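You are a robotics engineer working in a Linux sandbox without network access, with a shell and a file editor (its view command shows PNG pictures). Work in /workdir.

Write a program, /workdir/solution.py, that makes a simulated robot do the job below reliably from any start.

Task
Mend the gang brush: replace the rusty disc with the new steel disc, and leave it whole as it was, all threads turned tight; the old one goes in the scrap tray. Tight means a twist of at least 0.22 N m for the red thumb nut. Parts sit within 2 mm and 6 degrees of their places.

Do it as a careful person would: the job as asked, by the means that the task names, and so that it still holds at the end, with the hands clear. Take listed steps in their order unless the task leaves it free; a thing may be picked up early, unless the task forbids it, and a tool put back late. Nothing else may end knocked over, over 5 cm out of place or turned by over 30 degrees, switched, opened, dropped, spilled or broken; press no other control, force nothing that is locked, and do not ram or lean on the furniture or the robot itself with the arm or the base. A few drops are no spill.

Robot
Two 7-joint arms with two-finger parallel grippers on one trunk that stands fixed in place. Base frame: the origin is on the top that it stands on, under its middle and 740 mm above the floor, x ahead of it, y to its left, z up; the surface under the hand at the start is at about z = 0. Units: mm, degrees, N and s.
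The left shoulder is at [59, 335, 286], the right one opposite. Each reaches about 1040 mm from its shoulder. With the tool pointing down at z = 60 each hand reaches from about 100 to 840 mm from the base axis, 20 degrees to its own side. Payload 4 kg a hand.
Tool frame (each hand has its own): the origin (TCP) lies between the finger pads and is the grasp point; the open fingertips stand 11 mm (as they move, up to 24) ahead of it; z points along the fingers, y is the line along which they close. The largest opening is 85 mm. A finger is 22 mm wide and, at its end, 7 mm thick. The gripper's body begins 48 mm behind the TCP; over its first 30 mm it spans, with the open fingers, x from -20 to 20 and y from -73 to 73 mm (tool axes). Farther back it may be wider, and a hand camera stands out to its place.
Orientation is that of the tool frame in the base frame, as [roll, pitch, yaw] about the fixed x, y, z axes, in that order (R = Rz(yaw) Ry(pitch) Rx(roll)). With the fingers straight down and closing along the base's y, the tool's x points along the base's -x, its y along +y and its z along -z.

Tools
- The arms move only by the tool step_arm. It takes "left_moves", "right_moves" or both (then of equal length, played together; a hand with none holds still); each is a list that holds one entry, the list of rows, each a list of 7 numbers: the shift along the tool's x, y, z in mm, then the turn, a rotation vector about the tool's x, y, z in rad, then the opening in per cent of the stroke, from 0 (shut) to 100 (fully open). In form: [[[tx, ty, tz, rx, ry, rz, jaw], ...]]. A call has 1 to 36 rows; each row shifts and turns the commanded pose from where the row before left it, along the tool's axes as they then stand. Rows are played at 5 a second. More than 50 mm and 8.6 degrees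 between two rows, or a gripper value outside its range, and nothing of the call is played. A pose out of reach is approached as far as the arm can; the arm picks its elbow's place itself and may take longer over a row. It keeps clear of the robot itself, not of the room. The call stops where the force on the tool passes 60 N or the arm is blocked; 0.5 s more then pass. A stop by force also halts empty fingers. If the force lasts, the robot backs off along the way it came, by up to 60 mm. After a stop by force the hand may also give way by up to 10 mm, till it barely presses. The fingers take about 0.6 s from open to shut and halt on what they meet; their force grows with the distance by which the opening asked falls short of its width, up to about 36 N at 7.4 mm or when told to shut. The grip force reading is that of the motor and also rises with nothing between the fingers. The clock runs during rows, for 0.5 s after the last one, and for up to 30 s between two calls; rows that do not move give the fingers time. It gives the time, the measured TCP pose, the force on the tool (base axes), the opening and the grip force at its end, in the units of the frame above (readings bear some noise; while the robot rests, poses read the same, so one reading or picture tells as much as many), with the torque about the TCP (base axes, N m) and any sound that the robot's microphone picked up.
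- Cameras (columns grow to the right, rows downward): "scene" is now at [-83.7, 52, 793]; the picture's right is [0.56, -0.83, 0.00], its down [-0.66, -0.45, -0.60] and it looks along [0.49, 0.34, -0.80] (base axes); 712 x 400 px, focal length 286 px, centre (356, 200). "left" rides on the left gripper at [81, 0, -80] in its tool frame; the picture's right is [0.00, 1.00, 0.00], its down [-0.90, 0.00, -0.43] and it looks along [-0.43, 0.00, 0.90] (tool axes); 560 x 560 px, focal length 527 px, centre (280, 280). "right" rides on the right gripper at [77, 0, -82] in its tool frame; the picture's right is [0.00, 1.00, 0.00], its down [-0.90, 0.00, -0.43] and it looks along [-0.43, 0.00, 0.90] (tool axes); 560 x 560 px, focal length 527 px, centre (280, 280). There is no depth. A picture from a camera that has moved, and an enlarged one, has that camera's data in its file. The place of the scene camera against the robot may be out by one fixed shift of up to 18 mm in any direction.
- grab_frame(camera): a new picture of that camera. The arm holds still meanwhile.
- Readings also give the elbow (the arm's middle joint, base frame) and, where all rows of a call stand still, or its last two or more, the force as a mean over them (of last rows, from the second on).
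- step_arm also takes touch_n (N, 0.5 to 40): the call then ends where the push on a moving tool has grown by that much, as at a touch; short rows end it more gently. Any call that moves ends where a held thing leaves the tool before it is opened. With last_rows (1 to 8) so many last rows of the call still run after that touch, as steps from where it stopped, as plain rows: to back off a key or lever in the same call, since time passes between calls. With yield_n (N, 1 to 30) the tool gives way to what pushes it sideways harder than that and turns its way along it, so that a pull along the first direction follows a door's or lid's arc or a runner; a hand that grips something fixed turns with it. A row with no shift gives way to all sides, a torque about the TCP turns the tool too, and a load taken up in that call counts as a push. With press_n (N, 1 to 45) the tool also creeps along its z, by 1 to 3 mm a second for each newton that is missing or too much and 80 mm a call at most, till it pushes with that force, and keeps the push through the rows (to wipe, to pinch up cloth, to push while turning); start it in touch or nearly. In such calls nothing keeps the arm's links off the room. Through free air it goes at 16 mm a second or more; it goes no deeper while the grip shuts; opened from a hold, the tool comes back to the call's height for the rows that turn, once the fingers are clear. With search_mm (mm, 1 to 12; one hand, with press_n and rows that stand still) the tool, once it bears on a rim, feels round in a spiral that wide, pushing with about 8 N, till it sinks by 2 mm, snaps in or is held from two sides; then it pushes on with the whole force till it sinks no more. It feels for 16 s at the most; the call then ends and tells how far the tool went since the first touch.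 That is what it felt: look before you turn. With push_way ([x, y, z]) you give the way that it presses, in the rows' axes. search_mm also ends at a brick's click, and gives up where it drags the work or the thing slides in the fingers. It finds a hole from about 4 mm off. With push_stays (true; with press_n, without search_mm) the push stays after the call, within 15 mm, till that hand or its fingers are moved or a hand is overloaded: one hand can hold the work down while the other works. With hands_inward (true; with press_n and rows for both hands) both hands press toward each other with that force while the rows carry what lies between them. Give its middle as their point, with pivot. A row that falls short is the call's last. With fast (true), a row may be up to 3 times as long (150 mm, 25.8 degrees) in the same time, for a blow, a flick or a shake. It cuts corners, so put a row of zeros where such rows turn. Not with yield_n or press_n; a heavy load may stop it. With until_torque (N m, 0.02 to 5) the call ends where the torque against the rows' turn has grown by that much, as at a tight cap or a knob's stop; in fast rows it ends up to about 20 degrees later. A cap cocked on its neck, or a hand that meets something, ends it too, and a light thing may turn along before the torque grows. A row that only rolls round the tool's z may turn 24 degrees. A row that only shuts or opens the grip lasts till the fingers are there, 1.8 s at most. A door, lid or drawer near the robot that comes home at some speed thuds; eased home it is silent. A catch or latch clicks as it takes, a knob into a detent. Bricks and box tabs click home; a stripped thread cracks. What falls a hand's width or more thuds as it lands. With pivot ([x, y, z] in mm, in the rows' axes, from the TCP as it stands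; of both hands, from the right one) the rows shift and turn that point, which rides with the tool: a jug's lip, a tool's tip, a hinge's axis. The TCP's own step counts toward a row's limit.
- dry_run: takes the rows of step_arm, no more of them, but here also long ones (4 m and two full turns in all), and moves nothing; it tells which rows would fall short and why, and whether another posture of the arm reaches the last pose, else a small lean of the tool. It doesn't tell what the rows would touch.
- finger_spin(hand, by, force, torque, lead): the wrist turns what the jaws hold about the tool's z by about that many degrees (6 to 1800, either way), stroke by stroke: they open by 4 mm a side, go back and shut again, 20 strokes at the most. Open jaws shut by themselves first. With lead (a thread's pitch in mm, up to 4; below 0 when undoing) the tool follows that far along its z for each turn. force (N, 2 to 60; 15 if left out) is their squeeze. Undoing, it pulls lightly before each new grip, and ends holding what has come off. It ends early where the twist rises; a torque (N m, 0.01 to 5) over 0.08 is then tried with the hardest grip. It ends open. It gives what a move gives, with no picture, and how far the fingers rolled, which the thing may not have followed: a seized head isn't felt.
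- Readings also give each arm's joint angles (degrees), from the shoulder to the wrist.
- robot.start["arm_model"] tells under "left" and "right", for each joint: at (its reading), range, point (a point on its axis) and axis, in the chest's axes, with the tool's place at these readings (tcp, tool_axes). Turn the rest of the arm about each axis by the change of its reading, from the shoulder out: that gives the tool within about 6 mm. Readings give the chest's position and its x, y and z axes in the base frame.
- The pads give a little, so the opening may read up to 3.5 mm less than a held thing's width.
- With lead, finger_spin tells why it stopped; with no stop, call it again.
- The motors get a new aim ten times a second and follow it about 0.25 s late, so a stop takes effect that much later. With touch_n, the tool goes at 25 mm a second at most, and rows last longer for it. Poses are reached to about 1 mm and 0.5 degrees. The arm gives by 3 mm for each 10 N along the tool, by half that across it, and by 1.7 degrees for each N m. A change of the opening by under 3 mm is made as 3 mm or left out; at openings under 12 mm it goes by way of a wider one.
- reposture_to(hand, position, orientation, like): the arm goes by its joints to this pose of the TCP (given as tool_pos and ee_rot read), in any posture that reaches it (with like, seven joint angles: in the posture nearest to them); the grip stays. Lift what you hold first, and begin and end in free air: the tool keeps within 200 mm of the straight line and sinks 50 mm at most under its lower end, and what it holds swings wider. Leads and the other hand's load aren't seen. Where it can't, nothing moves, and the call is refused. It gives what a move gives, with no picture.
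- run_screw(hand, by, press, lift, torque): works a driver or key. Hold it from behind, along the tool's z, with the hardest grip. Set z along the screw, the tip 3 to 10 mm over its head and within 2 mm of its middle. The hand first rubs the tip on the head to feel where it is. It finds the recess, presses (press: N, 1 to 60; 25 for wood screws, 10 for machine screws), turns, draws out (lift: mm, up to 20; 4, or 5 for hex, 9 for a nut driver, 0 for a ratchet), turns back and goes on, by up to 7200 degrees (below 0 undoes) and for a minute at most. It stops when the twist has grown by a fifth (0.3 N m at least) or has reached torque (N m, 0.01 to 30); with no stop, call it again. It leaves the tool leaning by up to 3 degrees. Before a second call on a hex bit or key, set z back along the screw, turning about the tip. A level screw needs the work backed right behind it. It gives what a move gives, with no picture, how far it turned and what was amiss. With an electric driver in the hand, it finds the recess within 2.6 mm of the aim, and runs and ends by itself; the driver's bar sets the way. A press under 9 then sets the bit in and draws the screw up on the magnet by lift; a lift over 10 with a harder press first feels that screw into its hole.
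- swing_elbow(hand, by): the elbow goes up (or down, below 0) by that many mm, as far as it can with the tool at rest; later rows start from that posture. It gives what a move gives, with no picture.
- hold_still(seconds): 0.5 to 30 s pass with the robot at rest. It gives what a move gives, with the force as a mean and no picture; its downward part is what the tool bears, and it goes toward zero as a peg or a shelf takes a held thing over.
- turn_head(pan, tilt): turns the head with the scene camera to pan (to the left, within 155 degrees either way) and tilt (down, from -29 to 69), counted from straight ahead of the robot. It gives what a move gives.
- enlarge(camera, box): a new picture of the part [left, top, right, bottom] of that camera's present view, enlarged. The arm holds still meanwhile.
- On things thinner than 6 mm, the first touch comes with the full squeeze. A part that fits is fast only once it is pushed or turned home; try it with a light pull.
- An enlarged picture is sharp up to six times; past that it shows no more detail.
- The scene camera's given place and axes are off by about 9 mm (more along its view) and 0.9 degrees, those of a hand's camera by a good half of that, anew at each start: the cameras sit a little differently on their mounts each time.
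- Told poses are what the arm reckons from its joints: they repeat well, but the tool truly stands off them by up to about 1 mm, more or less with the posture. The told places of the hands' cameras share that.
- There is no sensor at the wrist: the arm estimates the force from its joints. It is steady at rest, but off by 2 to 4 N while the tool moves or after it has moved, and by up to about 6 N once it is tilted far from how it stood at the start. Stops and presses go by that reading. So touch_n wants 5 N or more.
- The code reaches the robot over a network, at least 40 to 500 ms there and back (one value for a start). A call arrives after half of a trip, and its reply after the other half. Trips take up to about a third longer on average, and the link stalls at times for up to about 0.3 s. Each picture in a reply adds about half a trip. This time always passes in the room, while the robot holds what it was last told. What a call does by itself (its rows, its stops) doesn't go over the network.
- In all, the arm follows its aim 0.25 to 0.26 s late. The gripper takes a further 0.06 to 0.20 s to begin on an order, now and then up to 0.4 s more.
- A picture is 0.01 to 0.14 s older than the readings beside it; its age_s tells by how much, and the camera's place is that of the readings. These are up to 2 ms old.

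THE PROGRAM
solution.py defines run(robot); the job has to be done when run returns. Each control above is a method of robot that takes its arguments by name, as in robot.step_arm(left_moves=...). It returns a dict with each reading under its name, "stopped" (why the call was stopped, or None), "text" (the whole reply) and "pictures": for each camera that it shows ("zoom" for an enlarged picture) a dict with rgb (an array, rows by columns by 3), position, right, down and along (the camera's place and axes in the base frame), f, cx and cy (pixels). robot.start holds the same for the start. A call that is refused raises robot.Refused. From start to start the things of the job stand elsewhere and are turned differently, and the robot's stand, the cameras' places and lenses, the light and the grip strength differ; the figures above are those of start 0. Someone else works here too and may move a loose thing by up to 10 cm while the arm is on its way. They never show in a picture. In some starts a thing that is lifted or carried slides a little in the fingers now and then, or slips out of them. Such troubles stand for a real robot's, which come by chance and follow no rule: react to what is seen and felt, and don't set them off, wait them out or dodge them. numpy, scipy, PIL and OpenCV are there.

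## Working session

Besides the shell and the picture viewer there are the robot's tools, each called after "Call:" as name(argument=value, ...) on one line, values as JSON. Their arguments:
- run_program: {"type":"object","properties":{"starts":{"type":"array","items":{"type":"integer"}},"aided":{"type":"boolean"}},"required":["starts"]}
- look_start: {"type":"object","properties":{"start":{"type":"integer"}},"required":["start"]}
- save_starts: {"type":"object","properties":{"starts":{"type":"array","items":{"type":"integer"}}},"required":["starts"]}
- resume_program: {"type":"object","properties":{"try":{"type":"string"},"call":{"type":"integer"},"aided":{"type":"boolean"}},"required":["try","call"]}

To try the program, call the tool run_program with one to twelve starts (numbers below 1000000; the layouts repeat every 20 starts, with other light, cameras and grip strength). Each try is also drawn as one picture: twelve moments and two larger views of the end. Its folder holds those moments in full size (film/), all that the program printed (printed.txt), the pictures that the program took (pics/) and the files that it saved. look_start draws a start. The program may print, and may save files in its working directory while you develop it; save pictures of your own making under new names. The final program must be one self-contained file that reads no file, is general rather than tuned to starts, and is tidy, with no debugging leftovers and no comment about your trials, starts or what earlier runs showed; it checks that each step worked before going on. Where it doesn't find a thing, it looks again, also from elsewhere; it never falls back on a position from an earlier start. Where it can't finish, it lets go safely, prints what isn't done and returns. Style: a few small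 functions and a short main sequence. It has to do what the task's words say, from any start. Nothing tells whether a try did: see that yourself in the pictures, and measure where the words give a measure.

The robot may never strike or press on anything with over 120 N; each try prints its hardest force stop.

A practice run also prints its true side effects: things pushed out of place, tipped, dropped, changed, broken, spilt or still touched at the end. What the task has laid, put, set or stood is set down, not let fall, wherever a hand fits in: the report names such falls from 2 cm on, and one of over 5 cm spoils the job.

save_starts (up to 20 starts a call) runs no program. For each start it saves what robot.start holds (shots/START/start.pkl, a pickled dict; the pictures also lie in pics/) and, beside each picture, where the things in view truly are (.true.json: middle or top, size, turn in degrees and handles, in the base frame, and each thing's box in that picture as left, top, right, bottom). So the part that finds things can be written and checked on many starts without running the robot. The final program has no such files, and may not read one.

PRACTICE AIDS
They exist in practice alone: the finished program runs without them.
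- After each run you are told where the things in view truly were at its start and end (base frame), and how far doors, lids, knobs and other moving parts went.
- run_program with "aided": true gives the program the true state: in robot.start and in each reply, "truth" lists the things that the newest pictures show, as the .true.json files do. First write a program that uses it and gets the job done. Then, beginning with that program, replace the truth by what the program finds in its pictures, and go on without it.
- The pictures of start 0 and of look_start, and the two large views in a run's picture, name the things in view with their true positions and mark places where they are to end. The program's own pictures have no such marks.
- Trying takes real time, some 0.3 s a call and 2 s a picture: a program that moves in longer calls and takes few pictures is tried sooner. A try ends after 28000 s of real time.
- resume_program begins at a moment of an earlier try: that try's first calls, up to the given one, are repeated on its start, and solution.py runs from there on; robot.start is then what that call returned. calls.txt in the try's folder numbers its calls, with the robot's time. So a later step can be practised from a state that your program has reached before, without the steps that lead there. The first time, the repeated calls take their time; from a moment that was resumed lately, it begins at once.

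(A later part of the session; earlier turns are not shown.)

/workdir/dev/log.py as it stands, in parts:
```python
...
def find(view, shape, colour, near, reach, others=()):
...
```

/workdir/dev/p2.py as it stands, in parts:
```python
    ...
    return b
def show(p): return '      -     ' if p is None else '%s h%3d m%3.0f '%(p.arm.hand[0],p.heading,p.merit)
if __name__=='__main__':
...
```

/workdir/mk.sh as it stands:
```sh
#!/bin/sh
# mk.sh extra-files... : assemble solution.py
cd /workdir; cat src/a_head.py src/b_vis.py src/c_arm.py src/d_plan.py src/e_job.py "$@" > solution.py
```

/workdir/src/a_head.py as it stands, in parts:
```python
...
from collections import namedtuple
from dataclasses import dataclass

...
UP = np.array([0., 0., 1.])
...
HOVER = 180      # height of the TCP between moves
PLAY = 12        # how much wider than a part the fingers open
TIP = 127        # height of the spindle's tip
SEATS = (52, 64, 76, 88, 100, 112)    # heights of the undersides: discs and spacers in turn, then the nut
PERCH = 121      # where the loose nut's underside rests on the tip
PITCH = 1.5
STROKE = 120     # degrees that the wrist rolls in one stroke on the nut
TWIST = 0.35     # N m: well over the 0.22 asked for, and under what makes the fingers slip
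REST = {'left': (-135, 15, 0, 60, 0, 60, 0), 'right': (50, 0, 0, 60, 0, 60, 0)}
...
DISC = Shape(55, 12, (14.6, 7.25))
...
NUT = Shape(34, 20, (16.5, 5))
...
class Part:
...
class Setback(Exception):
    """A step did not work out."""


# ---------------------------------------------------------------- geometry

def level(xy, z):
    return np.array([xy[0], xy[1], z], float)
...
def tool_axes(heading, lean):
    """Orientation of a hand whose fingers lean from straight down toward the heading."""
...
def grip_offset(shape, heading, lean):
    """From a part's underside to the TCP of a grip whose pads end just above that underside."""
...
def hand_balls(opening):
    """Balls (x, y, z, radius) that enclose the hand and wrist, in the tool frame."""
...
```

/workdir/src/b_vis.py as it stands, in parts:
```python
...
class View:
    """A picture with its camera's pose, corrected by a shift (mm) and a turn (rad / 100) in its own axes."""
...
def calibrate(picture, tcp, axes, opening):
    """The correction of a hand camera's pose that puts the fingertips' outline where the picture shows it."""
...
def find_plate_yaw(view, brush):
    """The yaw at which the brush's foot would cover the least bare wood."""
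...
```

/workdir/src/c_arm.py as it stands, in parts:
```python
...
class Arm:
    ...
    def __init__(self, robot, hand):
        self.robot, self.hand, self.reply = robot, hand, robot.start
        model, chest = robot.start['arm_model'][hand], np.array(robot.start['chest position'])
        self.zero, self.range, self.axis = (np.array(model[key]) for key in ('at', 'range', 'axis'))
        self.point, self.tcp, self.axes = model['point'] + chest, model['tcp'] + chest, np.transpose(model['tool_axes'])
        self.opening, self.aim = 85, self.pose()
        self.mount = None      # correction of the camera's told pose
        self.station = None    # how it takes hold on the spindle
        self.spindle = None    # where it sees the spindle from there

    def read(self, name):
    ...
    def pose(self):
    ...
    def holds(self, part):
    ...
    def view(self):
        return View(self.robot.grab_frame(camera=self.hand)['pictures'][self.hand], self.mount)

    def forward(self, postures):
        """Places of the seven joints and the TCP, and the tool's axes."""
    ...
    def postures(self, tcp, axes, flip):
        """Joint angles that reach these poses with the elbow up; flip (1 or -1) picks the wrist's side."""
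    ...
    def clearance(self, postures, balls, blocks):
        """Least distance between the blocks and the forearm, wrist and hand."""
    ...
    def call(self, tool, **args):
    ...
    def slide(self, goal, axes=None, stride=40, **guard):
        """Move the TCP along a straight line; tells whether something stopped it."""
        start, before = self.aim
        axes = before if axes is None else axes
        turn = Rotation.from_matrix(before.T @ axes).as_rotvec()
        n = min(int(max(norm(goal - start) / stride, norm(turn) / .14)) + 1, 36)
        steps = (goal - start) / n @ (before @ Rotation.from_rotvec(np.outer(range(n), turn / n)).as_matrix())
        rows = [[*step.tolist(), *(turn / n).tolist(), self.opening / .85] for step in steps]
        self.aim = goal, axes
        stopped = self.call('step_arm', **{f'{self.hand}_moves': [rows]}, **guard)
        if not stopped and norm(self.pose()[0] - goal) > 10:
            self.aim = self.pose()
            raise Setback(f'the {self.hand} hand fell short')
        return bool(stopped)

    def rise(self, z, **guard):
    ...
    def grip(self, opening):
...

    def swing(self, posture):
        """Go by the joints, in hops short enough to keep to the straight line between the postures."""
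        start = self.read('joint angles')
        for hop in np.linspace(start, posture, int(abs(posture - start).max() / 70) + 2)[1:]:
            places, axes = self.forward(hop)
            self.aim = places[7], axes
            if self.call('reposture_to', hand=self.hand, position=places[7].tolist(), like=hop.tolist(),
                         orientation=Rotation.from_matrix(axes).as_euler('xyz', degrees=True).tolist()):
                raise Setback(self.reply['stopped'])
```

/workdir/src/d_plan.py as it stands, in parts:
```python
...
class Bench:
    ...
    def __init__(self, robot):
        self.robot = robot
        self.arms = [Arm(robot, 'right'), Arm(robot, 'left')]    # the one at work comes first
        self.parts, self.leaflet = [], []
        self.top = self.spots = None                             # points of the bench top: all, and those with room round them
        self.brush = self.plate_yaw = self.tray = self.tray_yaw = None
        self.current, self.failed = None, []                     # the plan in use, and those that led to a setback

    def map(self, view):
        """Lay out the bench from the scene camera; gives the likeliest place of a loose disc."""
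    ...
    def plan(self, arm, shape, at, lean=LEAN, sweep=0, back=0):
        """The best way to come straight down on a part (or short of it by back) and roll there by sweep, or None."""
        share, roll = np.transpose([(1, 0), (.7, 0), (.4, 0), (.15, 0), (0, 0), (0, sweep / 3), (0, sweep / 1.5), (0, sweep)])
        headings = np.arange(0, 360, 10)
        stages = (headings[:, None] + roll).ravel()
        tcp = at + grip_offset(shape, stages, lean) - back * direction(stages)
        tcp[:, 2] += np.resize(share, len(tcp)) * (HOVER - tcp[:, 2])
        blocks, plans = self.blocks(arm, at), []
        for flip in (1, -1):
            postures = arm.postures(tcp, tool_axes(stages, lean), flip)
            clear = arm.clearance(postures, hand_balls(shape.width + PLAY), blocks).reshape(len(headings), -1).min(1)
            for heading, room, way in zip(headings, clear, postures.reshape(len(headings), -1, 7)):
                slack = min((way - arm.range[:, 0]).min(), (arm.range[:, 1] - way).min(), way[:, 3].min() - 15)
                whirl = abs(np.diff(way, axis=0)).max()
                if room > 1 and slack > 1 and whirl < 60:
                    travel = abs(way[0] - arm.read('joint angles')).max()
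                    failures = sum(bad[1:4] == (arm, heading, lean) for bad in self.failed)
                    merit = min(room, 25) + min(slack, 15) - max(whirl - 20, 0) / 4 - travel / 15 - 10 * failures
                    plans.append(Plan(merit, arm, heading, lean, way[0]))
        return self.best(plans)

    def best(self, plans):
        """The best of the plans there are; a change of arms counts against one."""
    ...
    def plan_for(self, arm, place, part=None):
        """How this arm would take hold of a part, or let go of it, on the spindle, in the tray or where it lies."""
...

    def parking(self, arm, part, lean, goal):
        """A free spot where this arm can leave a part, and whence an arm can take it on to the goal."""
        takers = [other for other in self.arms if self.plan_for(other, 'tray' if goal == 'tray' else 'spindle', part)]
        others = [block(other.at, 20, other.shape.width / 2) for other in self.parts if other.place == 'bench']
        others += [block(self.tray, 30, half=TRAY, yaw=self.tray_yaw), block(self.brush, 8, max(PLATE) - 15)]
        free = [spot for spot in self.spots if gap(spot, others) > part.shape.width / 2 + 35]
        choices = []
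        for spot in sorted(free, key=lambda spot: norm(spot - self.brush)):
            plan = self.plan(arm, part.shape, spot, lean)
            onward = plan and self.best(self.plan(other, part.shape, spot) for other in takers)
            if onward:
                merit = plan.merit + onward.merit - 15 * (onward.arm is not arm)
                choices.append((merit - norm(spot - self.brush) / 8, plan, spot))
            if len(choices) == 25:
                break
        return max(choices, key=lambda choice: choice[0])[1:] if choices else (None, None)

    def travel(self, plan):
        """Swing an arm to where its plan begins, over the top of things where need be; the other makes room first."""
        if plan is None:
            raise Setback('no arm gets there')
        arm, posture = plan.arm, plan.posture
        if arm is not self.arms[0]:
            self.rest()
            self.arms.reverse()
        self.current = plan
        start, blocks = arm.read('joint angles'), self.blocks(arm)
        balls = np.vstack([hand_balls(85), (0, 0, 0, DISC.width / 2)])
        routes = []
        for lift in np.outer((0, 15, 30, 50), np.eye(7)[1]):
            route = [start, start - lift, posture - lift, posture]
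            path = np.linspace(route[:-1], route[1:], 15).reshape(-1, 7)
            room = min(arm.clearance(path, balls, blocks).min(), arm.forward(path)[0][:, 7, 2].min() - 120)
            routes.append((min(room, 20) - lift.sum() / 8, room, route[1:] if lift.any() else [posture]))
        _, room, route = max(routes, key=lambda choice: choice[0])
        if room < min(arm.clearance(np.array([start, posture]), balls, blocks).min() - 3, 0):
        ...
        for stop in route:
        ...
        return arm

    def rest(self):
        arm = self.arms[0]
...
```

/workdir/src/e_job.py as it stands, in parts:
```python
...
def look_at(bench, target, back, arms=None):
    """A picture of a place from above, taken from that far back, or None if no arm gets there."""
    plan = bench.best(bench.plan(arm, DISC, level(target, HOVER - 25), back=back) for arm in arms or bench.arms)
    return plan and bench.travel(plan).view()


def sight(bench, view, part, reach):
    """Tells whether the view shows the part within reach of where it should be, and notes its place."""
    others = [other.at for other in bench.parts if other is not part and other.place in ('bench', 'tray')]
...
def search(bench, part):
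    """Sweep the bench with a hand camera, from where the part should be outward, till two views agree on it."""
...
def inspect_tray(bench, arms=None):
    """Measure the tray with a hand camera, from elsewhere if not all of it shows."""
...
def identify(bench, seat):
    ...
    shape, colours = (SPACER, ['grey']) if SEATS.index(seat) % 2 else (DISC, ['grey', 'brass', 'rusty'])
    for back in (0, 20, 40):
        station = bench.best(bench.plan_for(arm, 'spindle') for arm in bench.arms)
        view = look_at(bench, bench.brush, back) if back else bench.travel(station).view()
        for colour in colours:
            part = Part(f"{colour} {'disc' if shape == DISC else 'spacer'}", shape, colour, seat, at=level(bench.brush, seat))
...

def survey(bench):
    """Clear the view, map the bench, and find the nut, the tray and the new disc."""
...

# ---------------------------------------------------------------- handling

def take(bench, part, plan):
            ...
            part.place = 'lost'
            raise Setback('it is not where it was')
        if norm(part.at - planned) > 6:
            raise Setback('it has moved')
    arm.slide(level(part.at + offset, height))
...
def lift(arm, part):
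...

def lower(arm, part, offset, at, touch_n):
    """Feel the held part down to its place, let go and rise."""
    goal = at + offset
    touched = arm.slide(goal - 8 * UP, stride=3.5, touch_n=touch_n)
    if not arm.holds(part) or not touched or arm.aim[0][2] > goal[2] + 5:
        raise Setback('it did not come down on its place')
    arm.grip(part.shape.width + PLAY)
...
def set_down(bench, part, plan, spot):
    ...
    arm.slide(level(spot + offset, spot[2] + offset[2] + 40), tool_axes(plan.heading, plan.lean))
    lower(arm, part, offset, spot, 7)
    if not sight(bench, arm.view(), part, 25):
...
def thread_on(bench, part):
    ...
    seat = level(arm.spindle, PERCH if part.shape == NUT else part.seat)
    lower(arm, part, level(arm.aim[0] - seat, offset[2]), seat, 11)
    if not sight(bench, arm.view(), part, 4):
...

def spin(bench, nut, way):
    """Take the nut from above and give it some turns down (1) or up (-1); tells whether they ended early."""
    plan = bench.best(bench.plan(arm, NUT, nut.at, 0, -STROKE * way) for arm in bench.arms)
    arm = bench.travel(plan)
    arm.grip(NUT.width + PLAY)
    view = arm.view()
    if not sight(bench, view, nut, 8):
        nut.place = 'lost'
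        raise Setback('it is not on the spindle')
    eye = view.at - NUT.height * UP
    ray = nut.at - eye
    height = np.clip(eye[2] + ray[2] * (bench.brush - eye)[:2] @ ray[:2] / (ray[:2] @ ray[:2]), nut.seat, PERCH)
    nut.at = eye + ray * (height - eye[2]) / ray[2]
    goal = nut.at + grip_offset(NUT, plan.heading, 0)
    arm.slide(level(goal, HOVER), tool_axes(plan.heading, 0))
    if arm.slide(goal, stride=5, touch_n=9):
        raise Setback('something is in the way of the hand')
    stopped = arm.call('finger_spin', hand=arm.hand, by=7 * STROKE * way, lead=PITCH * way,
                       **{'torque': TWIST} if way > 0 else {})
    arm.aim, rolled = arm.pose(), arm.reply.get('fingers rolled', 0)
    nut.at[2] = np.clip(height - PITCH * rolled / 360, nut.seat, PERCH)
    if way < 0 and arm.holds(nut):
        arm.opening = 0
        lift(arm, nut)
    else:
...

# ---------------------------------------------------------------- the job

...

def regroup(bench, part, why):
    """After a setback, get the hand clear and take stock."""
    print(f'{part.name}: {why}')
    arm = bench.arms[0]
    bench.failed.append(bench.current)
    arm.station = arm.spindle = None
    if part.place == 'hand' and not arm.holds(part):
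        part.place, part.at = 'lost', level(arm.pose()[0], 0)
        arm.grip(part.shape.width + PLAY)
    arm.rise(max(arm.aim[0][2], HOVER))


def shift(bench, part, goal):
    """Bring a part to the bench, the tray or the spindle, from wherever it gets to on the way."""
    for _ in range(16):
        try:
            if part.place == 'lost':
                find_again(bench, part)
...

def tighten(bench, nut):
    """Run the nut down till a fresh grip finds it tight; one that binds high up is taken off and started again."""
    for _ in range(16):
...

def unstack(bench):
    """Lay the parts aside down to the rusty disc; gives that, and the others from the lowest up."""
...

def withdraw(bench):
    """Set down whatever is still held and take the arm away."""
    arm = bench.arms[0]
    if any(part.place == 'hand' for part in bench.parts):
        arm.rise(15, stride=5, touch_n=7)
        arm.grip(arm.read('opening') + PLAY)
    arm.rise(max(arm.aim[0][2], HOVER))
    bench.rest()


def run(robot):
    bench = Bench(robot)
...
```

```bash
cd /workdir; python - <<'E'
s=open('src/c_arm.py').read()
a=s.index("    def swing(")
s=s[:a]+'''    def swing(self, posture, most=70):
        """Go by the joints, in hops short enough to keep to the straight line between the postures."""
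        start = self.read('joint angles')
        for hop in np.linspace(start, posture, int(abs(posture - start).max() / most) + 2)[1:]:
            places, axes = self.forward(hop)
            try:
                stopped = self.call('reposture_to', hand=self.hand, position=places[7].tolist(), like=hop.tolist(),
                                    orientation=Rotation.from_matrix(axes).as_euler('xyz', degrees=True).tolist())
            except Setback:
                if most < 15:
                    raise
                return self.swing(posture, most / 2)
            if stopped:
                raise Setback(stopped)
            self.aim = places[7], axes


'''
s=s.replace('''        return View(self.robot.grab_frame(camera=self.hand)['pictures'][self.hand], self.mount)
''','''        picture = self.robot.grab_frame(camera=self.hand)['pictures'][self.hand]
        if self.mount is None and self.opening:
            self.mount = calibrate(picture, *self.pose(), self.read('opening'))
        return View(picture, self.mount)
''')
s=s.replace('''        self.mount = None      # correction of the camera's told pose
''','''        self.mount = calibrate(robot.start['pictures'][hand], *self.aim, self.read('opening'))
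''')
s=s.replace('''        self.aim = goal, axes
        stopped = self.call('step_arm', **{f'{self.hand}_moves': [rows]}, **guard)
        if not stopped and norm(self.pose()[0] - goal) > 10:
            self.aim = self.pose()
            raise Setback(f'the {self.hand} hand fell short')
        return bool(stopped)
''','''        if self.call('step_arm', **{f'{self.hand}_moves': [rows]}, **guard):
            return True
        if norm(self.pose()[0] - goal) > 10:
            self.aim = self.pose()
            raise Setback(f'the {self.hand} hand fell short')
        self.aim = goal, axes
        return False
''')
open('src/c_arm.py','w').write(s)

s=open('src/d_plan.py').read()
s=s.replace('''                    failures = sum(bad[1:4] == (arm, heading, lean) for bad in self.failed)
                    merit = min(room, 25) + min(slack, 15) - max(whirl - 20, 0) / 4 - travel / 15 - 10 * failures
''','''                    failures = sum(bad.arm is arm and abs(bad.posture - way[0]).max() < 30 for bad in self.failed)
                    bend = 35 if at[2] > TIP else min(abs(way[:, 5]).min(), 35)
                    merit = min(room, 20) + min(slack, 10) + bend / 1.5 + abs(sweep) / 3 - travel / 7 - 12 * failures
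''')
a=s.index("    def travel("); b=s.index("    def rest(")
s=s[:a]+'''    def route(self, arm, end):
        """Stops on a short way to a posture that keeps clear of things: straight, over the top, or round."""
        start, blocks = arm.read('joint angles'), self.blocks(arm)
        balls = np.vstack([hand_balls(85), (0, 0, 0, DISC.width / 2)])
        at_ends = min(arm.clearance(np.array([start, end]), balls, blocks).min(), 20)
        detours = np.random.default_rng(0).normal((0, -10, 0, 0, 0, 0, 0), (15, 10, 0, 20, 20, 20, 20), (150, 2, 7))
        detours[:5] = np.outer((0, -6, -12, -24, -40), np.eye(7)[1])[:, None]
        choices = []
        for detour in detours:
            stops = np.clip([start, start + detour[0], end + detour[1], end], *(arm.range + [1, -1]).T)
            path = np.linspace(stops[:-1], stops[1:], 20, axis=1).reshape(-1, 7)
            tcp = arm.forward(path)[0][:, 7]
            room = min(arm.clearance(path, balls, blocks).min(), tcp[:, 2].min() - 120, at_ends)
            if not detour.any() and room > at_ends - 4:
                return [end]
            length = norm(np.diff(tcp, axis=0), axis=1).sum()
            if room > min(at_ends - 3, 2):
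                choices.append((room - length / 40 - abs(detour).max() / 10, stops[1:] if detour.any() else [end]))
        if not choices:
            raise Setback(f'no clear way for the {arm.hand} arm')
        return max(choices, key=lambda choice: choice[0])[1]

    def travel(self, plan):
        """Swing an arm to where its plan begins, once the other has made room; gives that arm."""
        if plan is None:
            raise Setback('no arm gets there')
        if plan.arm is not self.arms[0]:
            self.rest()
            self.arms.reverse()
        self.current = plan
        for stop in self.route(plan.arm, plan.posture):
            plan.arm.swing(stop)
        return plan.arm

'''+s[b:]
s=s.replace('''        self.current, self.failed = None, []                     # the plan in use, and those that led to a setback
''','''        self.current, self.failed = None, []                     # the plan in use, and those that led to a setback
        self.gauge = None                                        # a slanting look at the tight nut: its plan and what it saw
''')
s=s.replace('''    def parking(self''','''    def spin_plan(self, way):
        """How to take the nut from above, with room to roll it down (1) or up (-1)."""
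        return self.best(self.plan(arm, NUT, level(self.brush, SEATS[-1]), 0, -sweep * way)
                         for arm in self.arms for sweep in (60, 120, 180))

    def parking(self''')
open('src/d_plan.py','w').write(s)

s=open('src/e_job.py').read()
s=s.replace('''    plan = bench.best(bench.plan(arm, DISC, level(target, HOVER - 25), back=back) for arm in arms or bench.arms)
    return plan and bench.travel(plan).view()
''','''    plan = bench.best(bench.plan(arm, DISC, level(target, HOVER - 25), back=back) for arm in arms or bench.arms)
    try:
        return bench.travel(plan).view()
    except Setback:
        return None
''')
s=s.replace('''    for back in (0, 20, 40):
        station = bench.best(bench.plan_for(arm, 'spindle') for arm in bench.arms)
        view = look_at(bench, bench.brush, back) if back else bench.travel(station).view()
''','''    for back in (0, 10, 20):
        view = look_at(bench, bench.brush, back)
''')
a=s.index("def survey("); b=s.index("# ---------------------------------------------------------------- handling")
s=s[:a]+'''def overview(bench):
    """Swing both arms out of the scene camera's way and map the bench; gives that camera's view."""
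    for arm in bench.arms:
        arm.rise(max(arm.aim[0][2], 340))
    for arm in bench.arms[::-1]:
        arm.swing(np.array(REST[arm.hand]))
    for pan, tilt in ((50, 58), (25, 52), (75, 62)):
        bench.robot.turn_head(pan=pan, tilt=tilt)
        scene = View(bench.robot.grab_frame(camera='scene')['pictures']['scene'])
        with suppress(Setback):
            bench.map(scene)
            return scene
    raise Setback('the scene camera does not show the work')


def survey(bench):
    """Find the nut, the tray and the new disc; the nut's place also sets the scene camera's map right."""
    scene = overview(bench)
    if (plan := bench.spin_plan(-1)) and plan.arm is not bench.arms[0]:
        bench.arms.reverse()
    nut = Part('nut', NUT, 'red', SEATS[-1], at=level(bench.brush, SEATS[-1]))
    search(bench, nut)
    scene.at += level(nut.at - bench.brush, 0)
    new = Part('new disc', DISC, 'grey', None, 'bench', bench.map(scene))
    bench.brush = level(nut.at, 0)
    bench.plate_yaw = find_plate_yaw(bench.arms[0].view(), bench.brush)
    if sight(bench, look_at(bench, bench.brush, 100), nut, 10):
        bench.gauge = bench.current, nut.at
    inspect_tray(bench)
    search(bench, new)
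    bench.parts += [nut, new]
    return nut, new


def sits_low(bench, nut):
    """Tells whether the same slanting look as at first shows the nut at the same height."""
    if bench.gauge is None:
        return nut.at[2] < nut.seat + 2
    plan, first = bench.gauge
    top = find(bench.travel(plan).view(), NUT, nut.colour, first + NUT.height * UP, 10)
    return top is not None and norm((top - first)[:2]) < 1.5


'''+s[b:]
s=s.replace('''def lower(arm, part, offset, at, touch_n):
    """Feel the held part down to its place, let go and rise."""
    goal = at + offset
    touched = arm.slide(goal - 8 * UP, stride=3.5, touch_n=touch_n)
    if not arm.holds(part) or not touched or arm.aim[0][2] > goal[2] + 5:
''','''def lower(arm, part, offset, at, touch_n, early):
    """Feel the held part down to its place, let go and rise; it may touch that much early."""
    goal = at + offset
    touched = arm.slide(goal - 12 * UP, stride=3.5, touch_n=touch_n)
    if not arm.holds(part) or not touched or arm.aim[0][2] > goal[2] + early:
''')
s=s.replace("lower(arm, part, offset, spot, 7)","lower(arm, part, offset, spot, touch_n=7, early=10)")
s=s.replace("offset[2]), seat, 11)","offset[2]), seat, touch_n=11, early=4)")
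a=s.index("def spin("); b=s.index("# ---------------------------------------------------------------- the job")
s=s[:a]+'''def spin(bench, nut, way):
    """Take the nut from above and give it some turns down (1) or up (-1); tells whether it was tight already."""
    arm = bench.travel(bench.spin_plan(way))
    arm.grip(NUT.width + PLAY)
    goal = level(bench.brush, nut.at[2]) + grip_offset(NUT, 0, 0)
    arm.slide(level(goal, HOVER), tool_axes(bench.current.heading, 0))
    if arm.slide(goal, stride=5, touch_n=9):
        raise Setback('something is in the way of the hand')
    stopped = arm.call('finger_spin', hand=arm.hand, by=900 * way, lead=PITCH * way, **{'torque': TWIST} if way > 0 else {})
    arm.aim, rolled = arm.pose(), arm.reply.get('fingers rolled', 0)
    if arm.read('opening') < NUT.width - 5:
        nut.place = 'lost'
        raise Setback('the fingers did not meet it')
    bench.brush = level(arm.aim[0], 0)
    nut.at = level(bench.brush, np.clip(nut.at[2] - PITCH * rolled / 360, nut.seat, PERCH))
    if way < 0 and arm.holds(nut):
        arm.opening = 0
        lift(arm, nut)
    else:
        arm.rise(HOVER)
    return 'twist' in (stopped or '') and abs(rolled) < 20


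'''+s[b:]
s=s.replace('''    bench.failed.append(bench.current)
    arm.station = arm.spindle = None
    if part.place == 'hand' and not arm.holds(part):
        part.place, part.at = 'lost', level(arm.pose()[0], 0)
        arm.grip(part.shape.width + PLAY)
''','''    if part.place == 'hand' and not arm.holds(part):
        part.place, part.at = 'lost', level(arm.pose()[0], 0)
        arm.grip(part.shape.width + PLAY)
    elif not isinstance(why, Moved):
        bench.failed.append(bench.current)
        if bench.current is arm.station:
            arm.station = arm.spindle = None
''')
s=s.replace("raise Setback('it is not where it was')","raise Moved('it is not where it was')").replace("raise Setback('it has moved')","raise Moved('it has moved')")
a=s.index("def tighten("); b=s.index("def unstack(")
s=s[:a]+'''def run_down(bench, nut):
    """Turn the nut down till a fresh grip finds it tight; tells whether it then sits on the stack."""
    for _ in range(14):
        try:
            if spin(bench, nut, 1):
                return sits_low(bench, nut)
        except Setback as why:
            regroup(bench, nut, why)
            shift(bench, nut, 'spindle')
    return False


def fasten(bench, nut):
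    """Put the nut on and tighten it; one that binds high up is taken off and started anew."""
    for again in range(3):
        if again:
            shift(bench, nut, 'bench')
        shift(bench, nut, 'spindle')
        if run_down(bench, nut):
            return
    raise Setback('the nut did not come tight on the stack')


'''+s[b:]
s=s.replace('''    for _ in range(16):
        try:
            if part.place == 'lost':''','''    for _ in range(24):
        if part.place == goal:
            return
        try:
            if part.place == 'lost':''').replace('''            regroup(bench, part, why)
        if part.place == goal:
            return
''','''            regroup(bench, part, why)
''')
a=s.index("def withdraw("); b=s.index("def run(")
s=s[:a]+'''def withdraw(bench):
    """Lay down whatever is still held and take the arm away."""
    for part in bench.parts:
        if part.place == 'hand':
            shift(bench, part, 'bench')
    bench.rest()


'''+s[b:]
s=s.replace("        tighten(bench, nut)\n","        fasten(bench, nut)\n")
open('src/e_job.py','w').write(s)
s=open('src/a_head.py').read()
s=s.replace("from dataclasses","from contextlib import suppress\nfrom dataclasses")
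s=s.replace("STROKE = 120     # degrees that the wrist rolls in one stroke on the nut\n","")
s=s.replace('''    """A step did not work out."""
''','''    """A step did not work out."""


class Moved(Setback):
    """A part is no longer where it was left."""
''')
open('src/a_head.py','w').write(s)
E
sh mk.sh; cd dev; sed -i "s/'off',.*'sta'/'off',show(b.spin_plan(-1)),'on',show(b.spin_plan(1)),'sta'/; s/'%s h%3d m%3.0f '%(p.arm.hand\[0\],p.heading,p.merit)/'%s h%3d m%3.0f j6%4d j7%4d|'%(p.arm.hand[0],p.heading,p.merit,*p.posture[5:])/" p2.py; python p2.py
```

```text
 0 [255. 354.] off l h 60 m 74 j6  46 j7 -52| on l h 90 m 77 j6  46 j7 -82| sta r h 50 m 26 j6 -27 j7 107| l h270 m 30 j6 -66 j7 -21| tray r h 80 m 13 j6  49 j7  15| l h160 m 33 j6  86 j7-153| new       -      l h270 m 14 j6 -68 j7 -13| 0.52
 1 [184. 283.] off r h340 m 53 j6  77 j7 -98| on r h100 m 70 j6  77 j7  21| sta r h170 m 48 j6  89 j7 114| l h100 m 31 j6 -69 j7  12| tray r h120 m 29 j6  64 j7  69| l h140 m 27 j6  73 j7-155| new r h180 m 47 j6  82 j7 131| l h180 m 28 j6 -70 j7 -17| 0.54
 2 [325. 424.] off l h330 m 85 j6  47 j7  49| on l h120 m106 j6  47 j7-100| sta r h120 m 45 j6  64 j7  75| l h110 m 46 j6  66 j7-149| tray       -      l h140 m 32 j6  82 j7-137| new r h140 m 47 j6  68 j7  89| l h140 m 29 j6 -68 j7  14| 0.43
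 3 [325. 424.] off l h  0 m 91 j6  47 j7  19| on l h140 m106 j6  47 j7-120| sta r h110 m 44 j6  51 j7  70| l h110 m 47 j6  66 j7-149| tray       -      l h140 m 33 j6  82 j7-137| new r h 60 m 16 j6  49 j7 -26| l h180 m 45 j6  85 j7-160| 0.49
 4 [184. 283.] off r h340 m 53 j6  77 j7 -98| on r h100 m 70 j6  77 j7  21| sta r h170 m 48 j6  89 j7 114| l h100 m 31 j6 -69 j7  12| tray r h120 m 29 j6  64 j7  69| l h140 m 32 j6  73 j7-155| new r h170 m 33 j6  77 j7 126| l h 80 m 27 j6 -74 j7  11| 0.51
 5 [113. 212.] off r h180 m 59 j6  65 j7  95| on r h 60 m 61 j6  65 j7 -24| sta r h190 m 49 j6  92 j7 129| l h170 m 28 j6 -70 j7 -11| tray r h140 m 34 j6  71 j7  90| l h140 m 16 j6 -71 j7  15| new r h120 m 10 j6  24 j7 116| l h 10 m 30 j6 -70 j7  14| 0.49
 6 [184. 283.] off r h340 m 53 j6  77 j7 -98| on r h100 m 70 j6  77 j7  21| sta r h170 m 48 j6  89 j7 114| l h220 m 28 j6 -69 j7 -12| tray r h120 m 29 j6  64 j7  69| l h140 m 30 j6  73 j7-155| new r h 90 m -5 j6  -5 j7 -44|       -      0.49
 7 [184. 283.] off r h290 m 63 j6  77 j7-148| on r h110 m 88 j6  77 j7  31| sta r h170 m 48 j6  89 j7 114| l h100 m 30 j6 -69 j7  12| tray r h120 m 30 j6  64 j7  69| l h140 m 31 j6  73 j7-155| new r h130 m 24 j6  32 j7 104| l h 20 m 23 j6 -70 j7   6| 0.51
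 8 [184. 283.] off r h340 m 53 j6  77 j7 -98| on r h100 m 71 j6  77 j7  21| sta r h170 m 48 j6  89 j7 114| l h100 m 30 j6 -69 j7  12| tray r h120 m 30 j6  64 j7  69| l h140 m 33 j6  73 j7-155| new r h210 m 49 j6  90 j7 151| l h200 m 32 j6 -62 j7 -31| 0.47
 9 [184. 283.] off r h340 m 52 j6  77 j7 -98| on r h100 m 70 j6  77 j7  21| sta r h170 m 48 j6  89 j7 114| l h100 m 30 j6 -69 j7  12| tray r h120 m 29 j6  64 j7  69| l h140 m 30 j6  73 j7-155| new r h190 m 47 j6  86 j7 132| l h190 m 22 j6 -65 j7 -18| 0.55
10 [255. 354.] off l h310 m 78 j6  46 j7  57| on l h 90 m 97 j6  46 j7 -82| sta r h140 m 47 j6  71 j7  95| l h130 m 41 j6  73 j7-163| tray r h 80 m 13 j6  49 j7  15| l h140 m 33 j6  77 j7-146| new       -      l h280 m 25 j6 -69 j7 -12| 0.56
11 [219. 318.] off r h120 m 66 j6  85 j7  43| on r h140 m 83 j6  85 j7  63| sta r h160 m 48 j6  87 j7 106| l h130 m 37 j6  73 j7-168| tray r h100 m 25 j6  50 j7  48| l h140 m 36 j6  75 j7-150| new r h200 m 49 j6  92 j7 140| l h190 m 31 j6 -66 j7 -21| 0.39
12 [396. 495.] off l h 70 m 78 j6  51 j7 -43| on l h190 m 88 j6  51 j7-163| sta r h 90 m 40 j6  51 j7  37| l h170 m 48 j6  94 j7-160| tray       -      l h140 m 33 j6  91 j7-126| new r h150 m 48 j6  79 j7  97| l h140 m 30 j6 -71 j7  12| 0.42
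13 [255. 354.] off l h  0 m 83 j6  46 j7   6| on l h160 m 98 j6  46 j7-153| sta r h110 m 44 j6  39 j7  82| l h110 m 40 j6  68 j7-159| tray r h 80 m 13 j6  49 j7  15| l h140 m 35 j6  77 j7-146| new       -      l h180 m 29 j6  79 j7-166| 0.46
14 [184. 283.] off r h340 m 53 j6  77 j7 -98| on r h100 m 70 j6  77 j7  21| sta r h180 m 44 j6 101 j7 116| l h220 m 29 j6 -69 j7 -12| tray r h110 m 26 j6  51 j7  63| l h140 m 32 j6  73 j7-155| new r h 90 m -8 j6  -6 j7 -30|       -      0.50
15 [148. 247.] off r h190 m 47 j6  70 j7 108| on r h 80 m 56 j6  70 j7  -1| sta r h180 m 48 j6  91 j7 122| l h 80 m 29 j6 -69 j7  11| tray r h130 m 33 j6  67 j7  81| l h140 m 26 j6  72 j7-159| new r h180 m 48 j6  72 j7 130| l h160 m 30 j6 -68 j7 -19| 0.52
16 [255. 354.] off l h280 m 72 j6  46 j7  87| on l h100 m 98 j6  46 j7 -92| sta r h140 m 47 j6  71 j7  95| l h120 m 41 j6  71 j7-161| tray r h 80 m 13 j6  49 j7  15| l h140 m 33 j6  77 j7-146| new r h140 m 45 j6  48 j7 111| l h140 m 21 j6 -70 j7  -6| 0.51
17 [255. 354.] off l h  0 m 83 j6  46 j7   7| on l h180 m100 j6  46 j7-172| sta r h150 m 31 j6  84 j7  97| l h270 m 31 j6 -66 j7 -21| tray r h 80 m 13 j6  49 j7  15| l h140 m 35 j6  77 j7-146| new       -      l h270 m 29 j6 -70 j7 -12| 0.51
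18 [325. 424.] off l h 60 m 79 j6  47 j7 -40| on l h130 m 88 j6  47 j7-110| sta r h110 m 45 j6  51 j7  70| l h110 m 48 j6  66 j7-149| tray       -      l h110 m 30 j6  62 j7-128| new r h130 m 47 j6  56 j7  89| l h130 m 31 j6 -69 j7  15| 0.44
19 [184. 283.] off r h290 m 62 j6  77 j7-148| on r h110 m 88 j6  77 j7  31| sta r h180 m 48 j6 101 j7 116| l h220 m 29 j6 -69 j7 -12| tray r h110 m 28 j6  51 j7  63| l h140 m 31 j6  73 j7-155| new r h190 m 31 j6  88 j7 131| l h180 m  8 j6 -67 j7 -15| 0.51
```

```bash
cd /workdir && cat src/a_head.py src/b_vis.py && cat mk.sh mkdev.sh
```

```text
"""Mend the gang brush: undo the nut, unstack, swap the rusty disc for the new one, restack, tighten."""
from collections import namedtuple
from contextlib import suppress
from dataclasses import dataclass

import cv2
import numpy as np
from numpy.linalg import norm
from scipy import ndimage
from scipy.optimize import minimize
from scipy.signal import fftconvolve
from scipy.spatial.transform import Rotation

UP = np.array([0., 0., 1.])
LEAN = 40        # leaning so far, the hand clears the spindle and its camera is straight over the grip
HOVER = 180      # height of the TCP between moves
PLAY = 12        # how much wider than a part the fingers open
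TIP = 127        # height of the spindle's tip
SEATS = (52, 64, 76, 88, 100, 112)    # heights of the undersides: discs and spacers in turn, then the nut
PERCH = 121      # where the loose nut's underside rests on the tip
PITCH = 1.5
TWIST = 0.35     # N m: well over the 0.22 asked for, and under what makes the fingers slip
REST = {'left': (-135, 15, 0, 60, 0, 60, 0), 'right': (50, 0, 0, 60, 0, 60, 0)}

Shape = namedtuple('Shape', 'width height rings')    # rings: radii of the edges on its upper face
DISC = Shape(55, 12, (14.6, 7.25))
SPACER = Shape(24, 12, (11.9, 7.25))
NUT = Shape(34, 20, (16.5, 5))
SPINDLE = Shape(12, 0, (4,))
PLATE = np.array([55, 32])                           # half sides of the brush's foot
TRAY = np.array([65, 55])
TINTS = {'grey': (-.05, -.03), 'brass': (.15, .6), 'rusty': (.28, .14), 'red': (.8, .06)}

Plan = namedtuple('Plan', 'merit arm heading lean posture')


@dataclass(eq=False)
class Part:
    name: str
    shape: Shape
    colour: str
    seat: float               # height of its underside on the finished brush
    place: str = 'spindle'    # or 'bench', 'tray', 'hand', 'lost'
    at: np.ndarray = None     # middle of its underside


class Setback(Exception):
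    """A step did not work out."""


class Moved(Setback):
    """A part is no longer where it was left."""


# ---------------------------------------------------------------- geometry

def level(xy, z):
    return np.array([xy[0], xy[1], z], float)


def direction(degrees):
    angle = np.radians(degrees)
    return np.stack([np.cos(angle), np.sin(angle), 0 * angle], -1)


def tool_axes(heading, lean):
    """Orientation of a hand whose fingers lean from straight down toward the heading."""
    angles = np.stack(np.broadcast_arrays(heading, 180 - lean), -1)
    return Rotation.from_euler('ZY', angles, degrees=True).as_matrix() * [-1, -1, 1]


def finger_reach(opening):
    """How far the fingertips stand ahead of the TCP; they swing on 57 mm links."""
    return -29 + 53 * np.sqrt(1 - ((opening / 2 - 5) / 57) ** 2)


def grip_offset(shape, heading, lean):
    """From a part's underside to the TCP of a grip whose pads end just above that underside."""
    reach, (cos, sin, _) = finger_reach(shape.width), direction(lean)
    return (shape.height / 2 - 3.5 + 11 * sin + reach * cos) * UP - (reach - 10) * sin * direction(heading)


def hand_balls(opening):
    """Balls (x, y, z, radius) that enclose the hand and wrist, in the tool frame."""
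    side, end = opening / 2, finger_reach(opening - PLAY)
    half = [(x, side + 3.5, end - 3, 3.5) for x in (-8, 0, 8)]
    half += [(-4, side + 5, end - 17, 8), (4, side + 5, end - 17, 8), (0, side + 12, end - 42, 15),
             (0, 42 + side / 4, -62, 21), (0, 10, -85, 36), (52, 25, -148, 23)]
    middle = [(-44, 0, -105, 25), (78, 0, -98, 30)] + [(0, 0, z, 46) for z in (-130, -180, -230, -280)]
    return np.array(half + [(x, -y, z, r) for x, y, z, r in half] + middle)


def block(xy, top, radius=0, half=(0, 0), yaw=0):
    """An upright obstacle: a rectangle with these half sides, grown by the radius."""
    return (*xy[:2], *direction(yaw)[:2], *half, radius, top)


TRUNK = [block((0, 0), 60, 55), block((-33, 0), 90, 15, (92, 18)), block((-25, 0), 350, 22, (25, 0)),
         block((-95, 0), 850, 28, (45, 0))]
WALLS = [block((380, -380), 2000, half=(2000, 100), yaw=45), block((-340, -340), 2000, half=(100, 2000), yaw=45)]


def gap(points, blocks):
    """Distance from each point to the nearest block, below zero inside one."""
    x, y, cos, sin, long, wide, radius, top = np.transpose(blocks)
    dx, dy, above = points[..., :1] - x, points[..., 1:2] - y, points[..., 2:] - top

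    def both(a, b):
        return np.hypot(np.maximum(a, 0), np.maximum(b, 0)) + np.minimum(np.maximum(a, b), 0)
    return both(both(abs(dx * cos + dy * sin) - long, abs(dy * cos - dx * sin) - wide) - radius, above).min(-1)


# ---------------------------------------------------------------- pictures

class View:
    """A picture with its camera's pose, corrected by a shift (mm) and a turn (rad / 100) in its own axes."""

    def __init__(self, picture, mount=None):
        mount = np.zeros(6) if mount is None else mount
        axes = np.column_stack([picture['right'], picture['down'], picture['along']])
        self.at = picture['position'] + axes @ mount[:3]
        self.axes = axes @ Rotation.from_rotvec(mount[3:] / 100).as_matrix()
        self.rgb, self.f, self.middle = picture['rgb'], picture['f'], np.array([picture['cx'], picture['cy']]) - .5

    def pixels(self, points):
        ray = (points - self.at) @ self.axes
        return self.middle + self.f * ray[..., :2] / np.maximum(ray[..., 2:], 1)

    def colours(self, points):
        """Log colours at a sheet of points."""
        pixels = self.pixels(points).astype('f4')
        return np.log(cv2.remap(self.rgb, pixels, None, cv2.INTER_LINEAR, borderMode=cv2.BORDER_REPLICATE) + np.float32(15))

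    def tints(self, points):
        """Log ratios of red to green and of green to blue, which hardly change with the light."""
        return -np.diff(cv2.GaussianBlur(self.colours(points), (0, 0), 1))

    def sees(self, points):
        pixels = self.pixels(points)
        return ((pixels > 0) & (pixels < self.rgb.shape[1::-1])).all(-1)


def sheet(middle, reach, step):
    """A level square of points."""
    count = int(reach / step)
    y, x = np.mgrid[-count:count + 1, -count:count + 1] * step
    return middle + np.dstack([x, y, 0 * x])


def calibrate(picture, tcp, axes, opening):
    """The correction of a hand camera's pose that puts the fingertips' outline where the picture shows it."""
    side, end = opening / 2, finger_reach(opening)
    edges = [edge for way in (-1, 1) for t in np.linspace(0, 1, 12) for edge in (
        (9.4, way * (side + 2 + 3.5 * t), end - 1.6, .7, 0, .7),
        (6 - 12 * t, way * side, end, 0, -way, 0),
        (-11, way * side, end - 6 - 12 * t, 0, -way, 0))]
    points, outward = tcp + np.array(edges)[:, :3] @ axes.T, np.array(edges)[:, 3:] @ axes.T
    light = cv2.GaussianBlur(np.log(picture['rgb'].max(2) + np.float32(10)), (0, 0), 1)

    def contrast(view, places, spread):
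        outer, inner = (ndimage.map_coordinates(light, view.pixels(places + way * outward).T[::-1], order=1)
                        for way in (spread, -spread))
        return np.tanh(1.5 * (outer - inner)).mean(0)

    told = View(picture)
    shifts = np.mgrid[-21:22:1.5, -14:15, -21:22:1.5].reshape(3, -1).T @ axes.T
    mount = np.r_[shifts[contrast(told, points - shifts[:, None], 1.2).argmax()] @ told.axes, 0, 0, 0]
    for spread in (.7, .3):
        simplex = mount + np.vstack([np.zeros(6), spread * np.eye(6)])
        mount = minimize(lambda m: .002 * m[3:] @ m[3:] - contrast(View(picture, m), points, spread), mount,
                         method='Nelder-Mead', options={'initial_simplex': simplex, 'xatol': .02}).x
    return mount if contrast(View(picture, mount), points, 1.2) > .5 else None


def find(view, shape, colour, near, reach, others=()):
    """The middle of a round part's upper face, within reach of near and at its height, or None."""
    step = .8 * (view.at[2] - near[2]) / view.f
    points = sheet(near, reach + shape.width / 2, step)
    dy, dx = np.gradient(cv2.GaussianBlur(view.colours(points), (0, 0), 1.2), axis=(0, 1))
    edges = ((dx + 1j * dy) ** 2).sum(2) / ((dx * dx + dy * dy).sum(2) + .035 ** 2)
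    spokes = sheet(0, shape.width / 2 + 4 * step, step) @ [1, 1j, 0]

    def round_mean(image, radius, phase=0):
        """Mean on the circle round each point; of edges, with phase 2: 1 if they run along it, -1 if across."""
        ring = np.exp(-.5 * ((abs(spokes) - radius) / step) ** 2)
        return fftconvolve(image, ring / ring.sum() * np.exp(-1j * phase * np.angle(spokes)), 'same').real

    away, body = norm(points - near, axis=2), .38 * shape.width
    score = np.mean([round_mean(edges, radius, 2) for radius in shape.rings], 0) - .15 * (away > 12)
    score *= view.sees(points) & (away <= reach)
    if shape == DISC:
        score *= round_mean(edges, body, 2) < -.12
    if colour:
        tint = np.dstack([round_mean(layer, body) for layer in cv2.split(view.tints(points))])
        score *= norm(tint - TINTS[colour], axis=2) == np.min([norm(tint - each, axis=2) for each in TINTS.values()], 0)
    for other in others:
        score *= norm(points[..., :2] - other[:2], axis=2) > 15
    return points.reshape(-1, 3)[score.argmax()] if score.max() > .45 else None


def largest(mask):
    labels = ndimage.label(mask)[0]
    return mask & (labels == np.bincount(labels.ravel(), mask.ravel()).argmax())


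def hull(mask):
    if not mask.any():
        return mask
    return cv2.fillConvexPoly(np.zeros_like(mask, 'u1'), cv2.convexHull(cv2.findNonZero(mask.astype('u1'))), 1) > 0


def lone_patch(mask, within, size):
    """Index of the patch of about that many pixels across that stands most on its own."""
    inner, outer = (ndimage.uniform_filter(mask * 1., int(share * size) | 1) for share in (.8, 1.8))
    return np.unravel_index((within * inner * (1 - outer) ** 2).argmax(), mask.shape)


def find_tray(view, near, reach):
    """Middle, yaw and half sides of what is seen of the tray, which is red at both its foot and its rim."""
    points = sheet(level(near, 0), reach, 2)
    red = largest(view.sees(points) & (view.tints(points)[..., 0] > .5) & (view.tints(points + 30 * UP)[..., 0] > .5))
    if not red.any():
        raise Setback('the scrap tray is not in view')
    middle, sides, yaw = cv2.minAreaRect(points[red][:, :2].astype('f4'))
    return level(middle, 4), yaw + 90 * (sides[0] < sides[1]), np.sort(sides)[::-1] / 2


def find_plate_yaw(view, brush):
    """The yaw at which the brush's foot would cover the least bare wood."""
    points = sheet(level(brush, 8), norm(PLATE), 1)
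    wood = points[view.tints(points).sum(2) > .2]
    return min(range(0, 180, 3), key=lambda yaw: (gap(wood, [block(brush, 20, half=PLATE, yaw=yaw)]) < 0).sum())


def leaflet_blocks(outline, brush):
    """Steps that enclose the standing leaflet; the long side of its outline next to the brush is its foot."""
    corners = cv2.approxPolyDP(cv2.convexHull(outline[:, :2].astype('f4')), 12, True)[:, 0]
    sides = [(a, b) for a, b in zip(corners, np.roll(corners, -1, 0)) if norm(b - a) > 250]
    if not sides:
        return []
    a, b = min(sides, key=lambda side: norm(np.mean(side, 0) - brush[:2]))
    yaw = np.degrees(np.arctan2(*(b - a)[::-1]))
    return [block(level(a + b, 0) / 2 + (96 + z / 4) * direction(yaw + 90), z + 55, 10, (norm(b - a) / 2, 96 - z / 4), yaw)
            for z in range(0, 260, 53)]

#!/bin/sh
# mk.sh extra-files... : assemble solution.py
cd /workdir; cat src/a_head.py src/b_vis.py src/c_arm.py src/d_plan.py src/e_job.py "$@" > solution.py
#!/bin/sh
cd /workdir; sh mk.sh dev/log.py "$@"
sed -i 's/^    return points.reshape(-1, 3)\[score.argmax()\] if score.max/    globals()["_score"] = [score.max()]\n&/' solution.py
```

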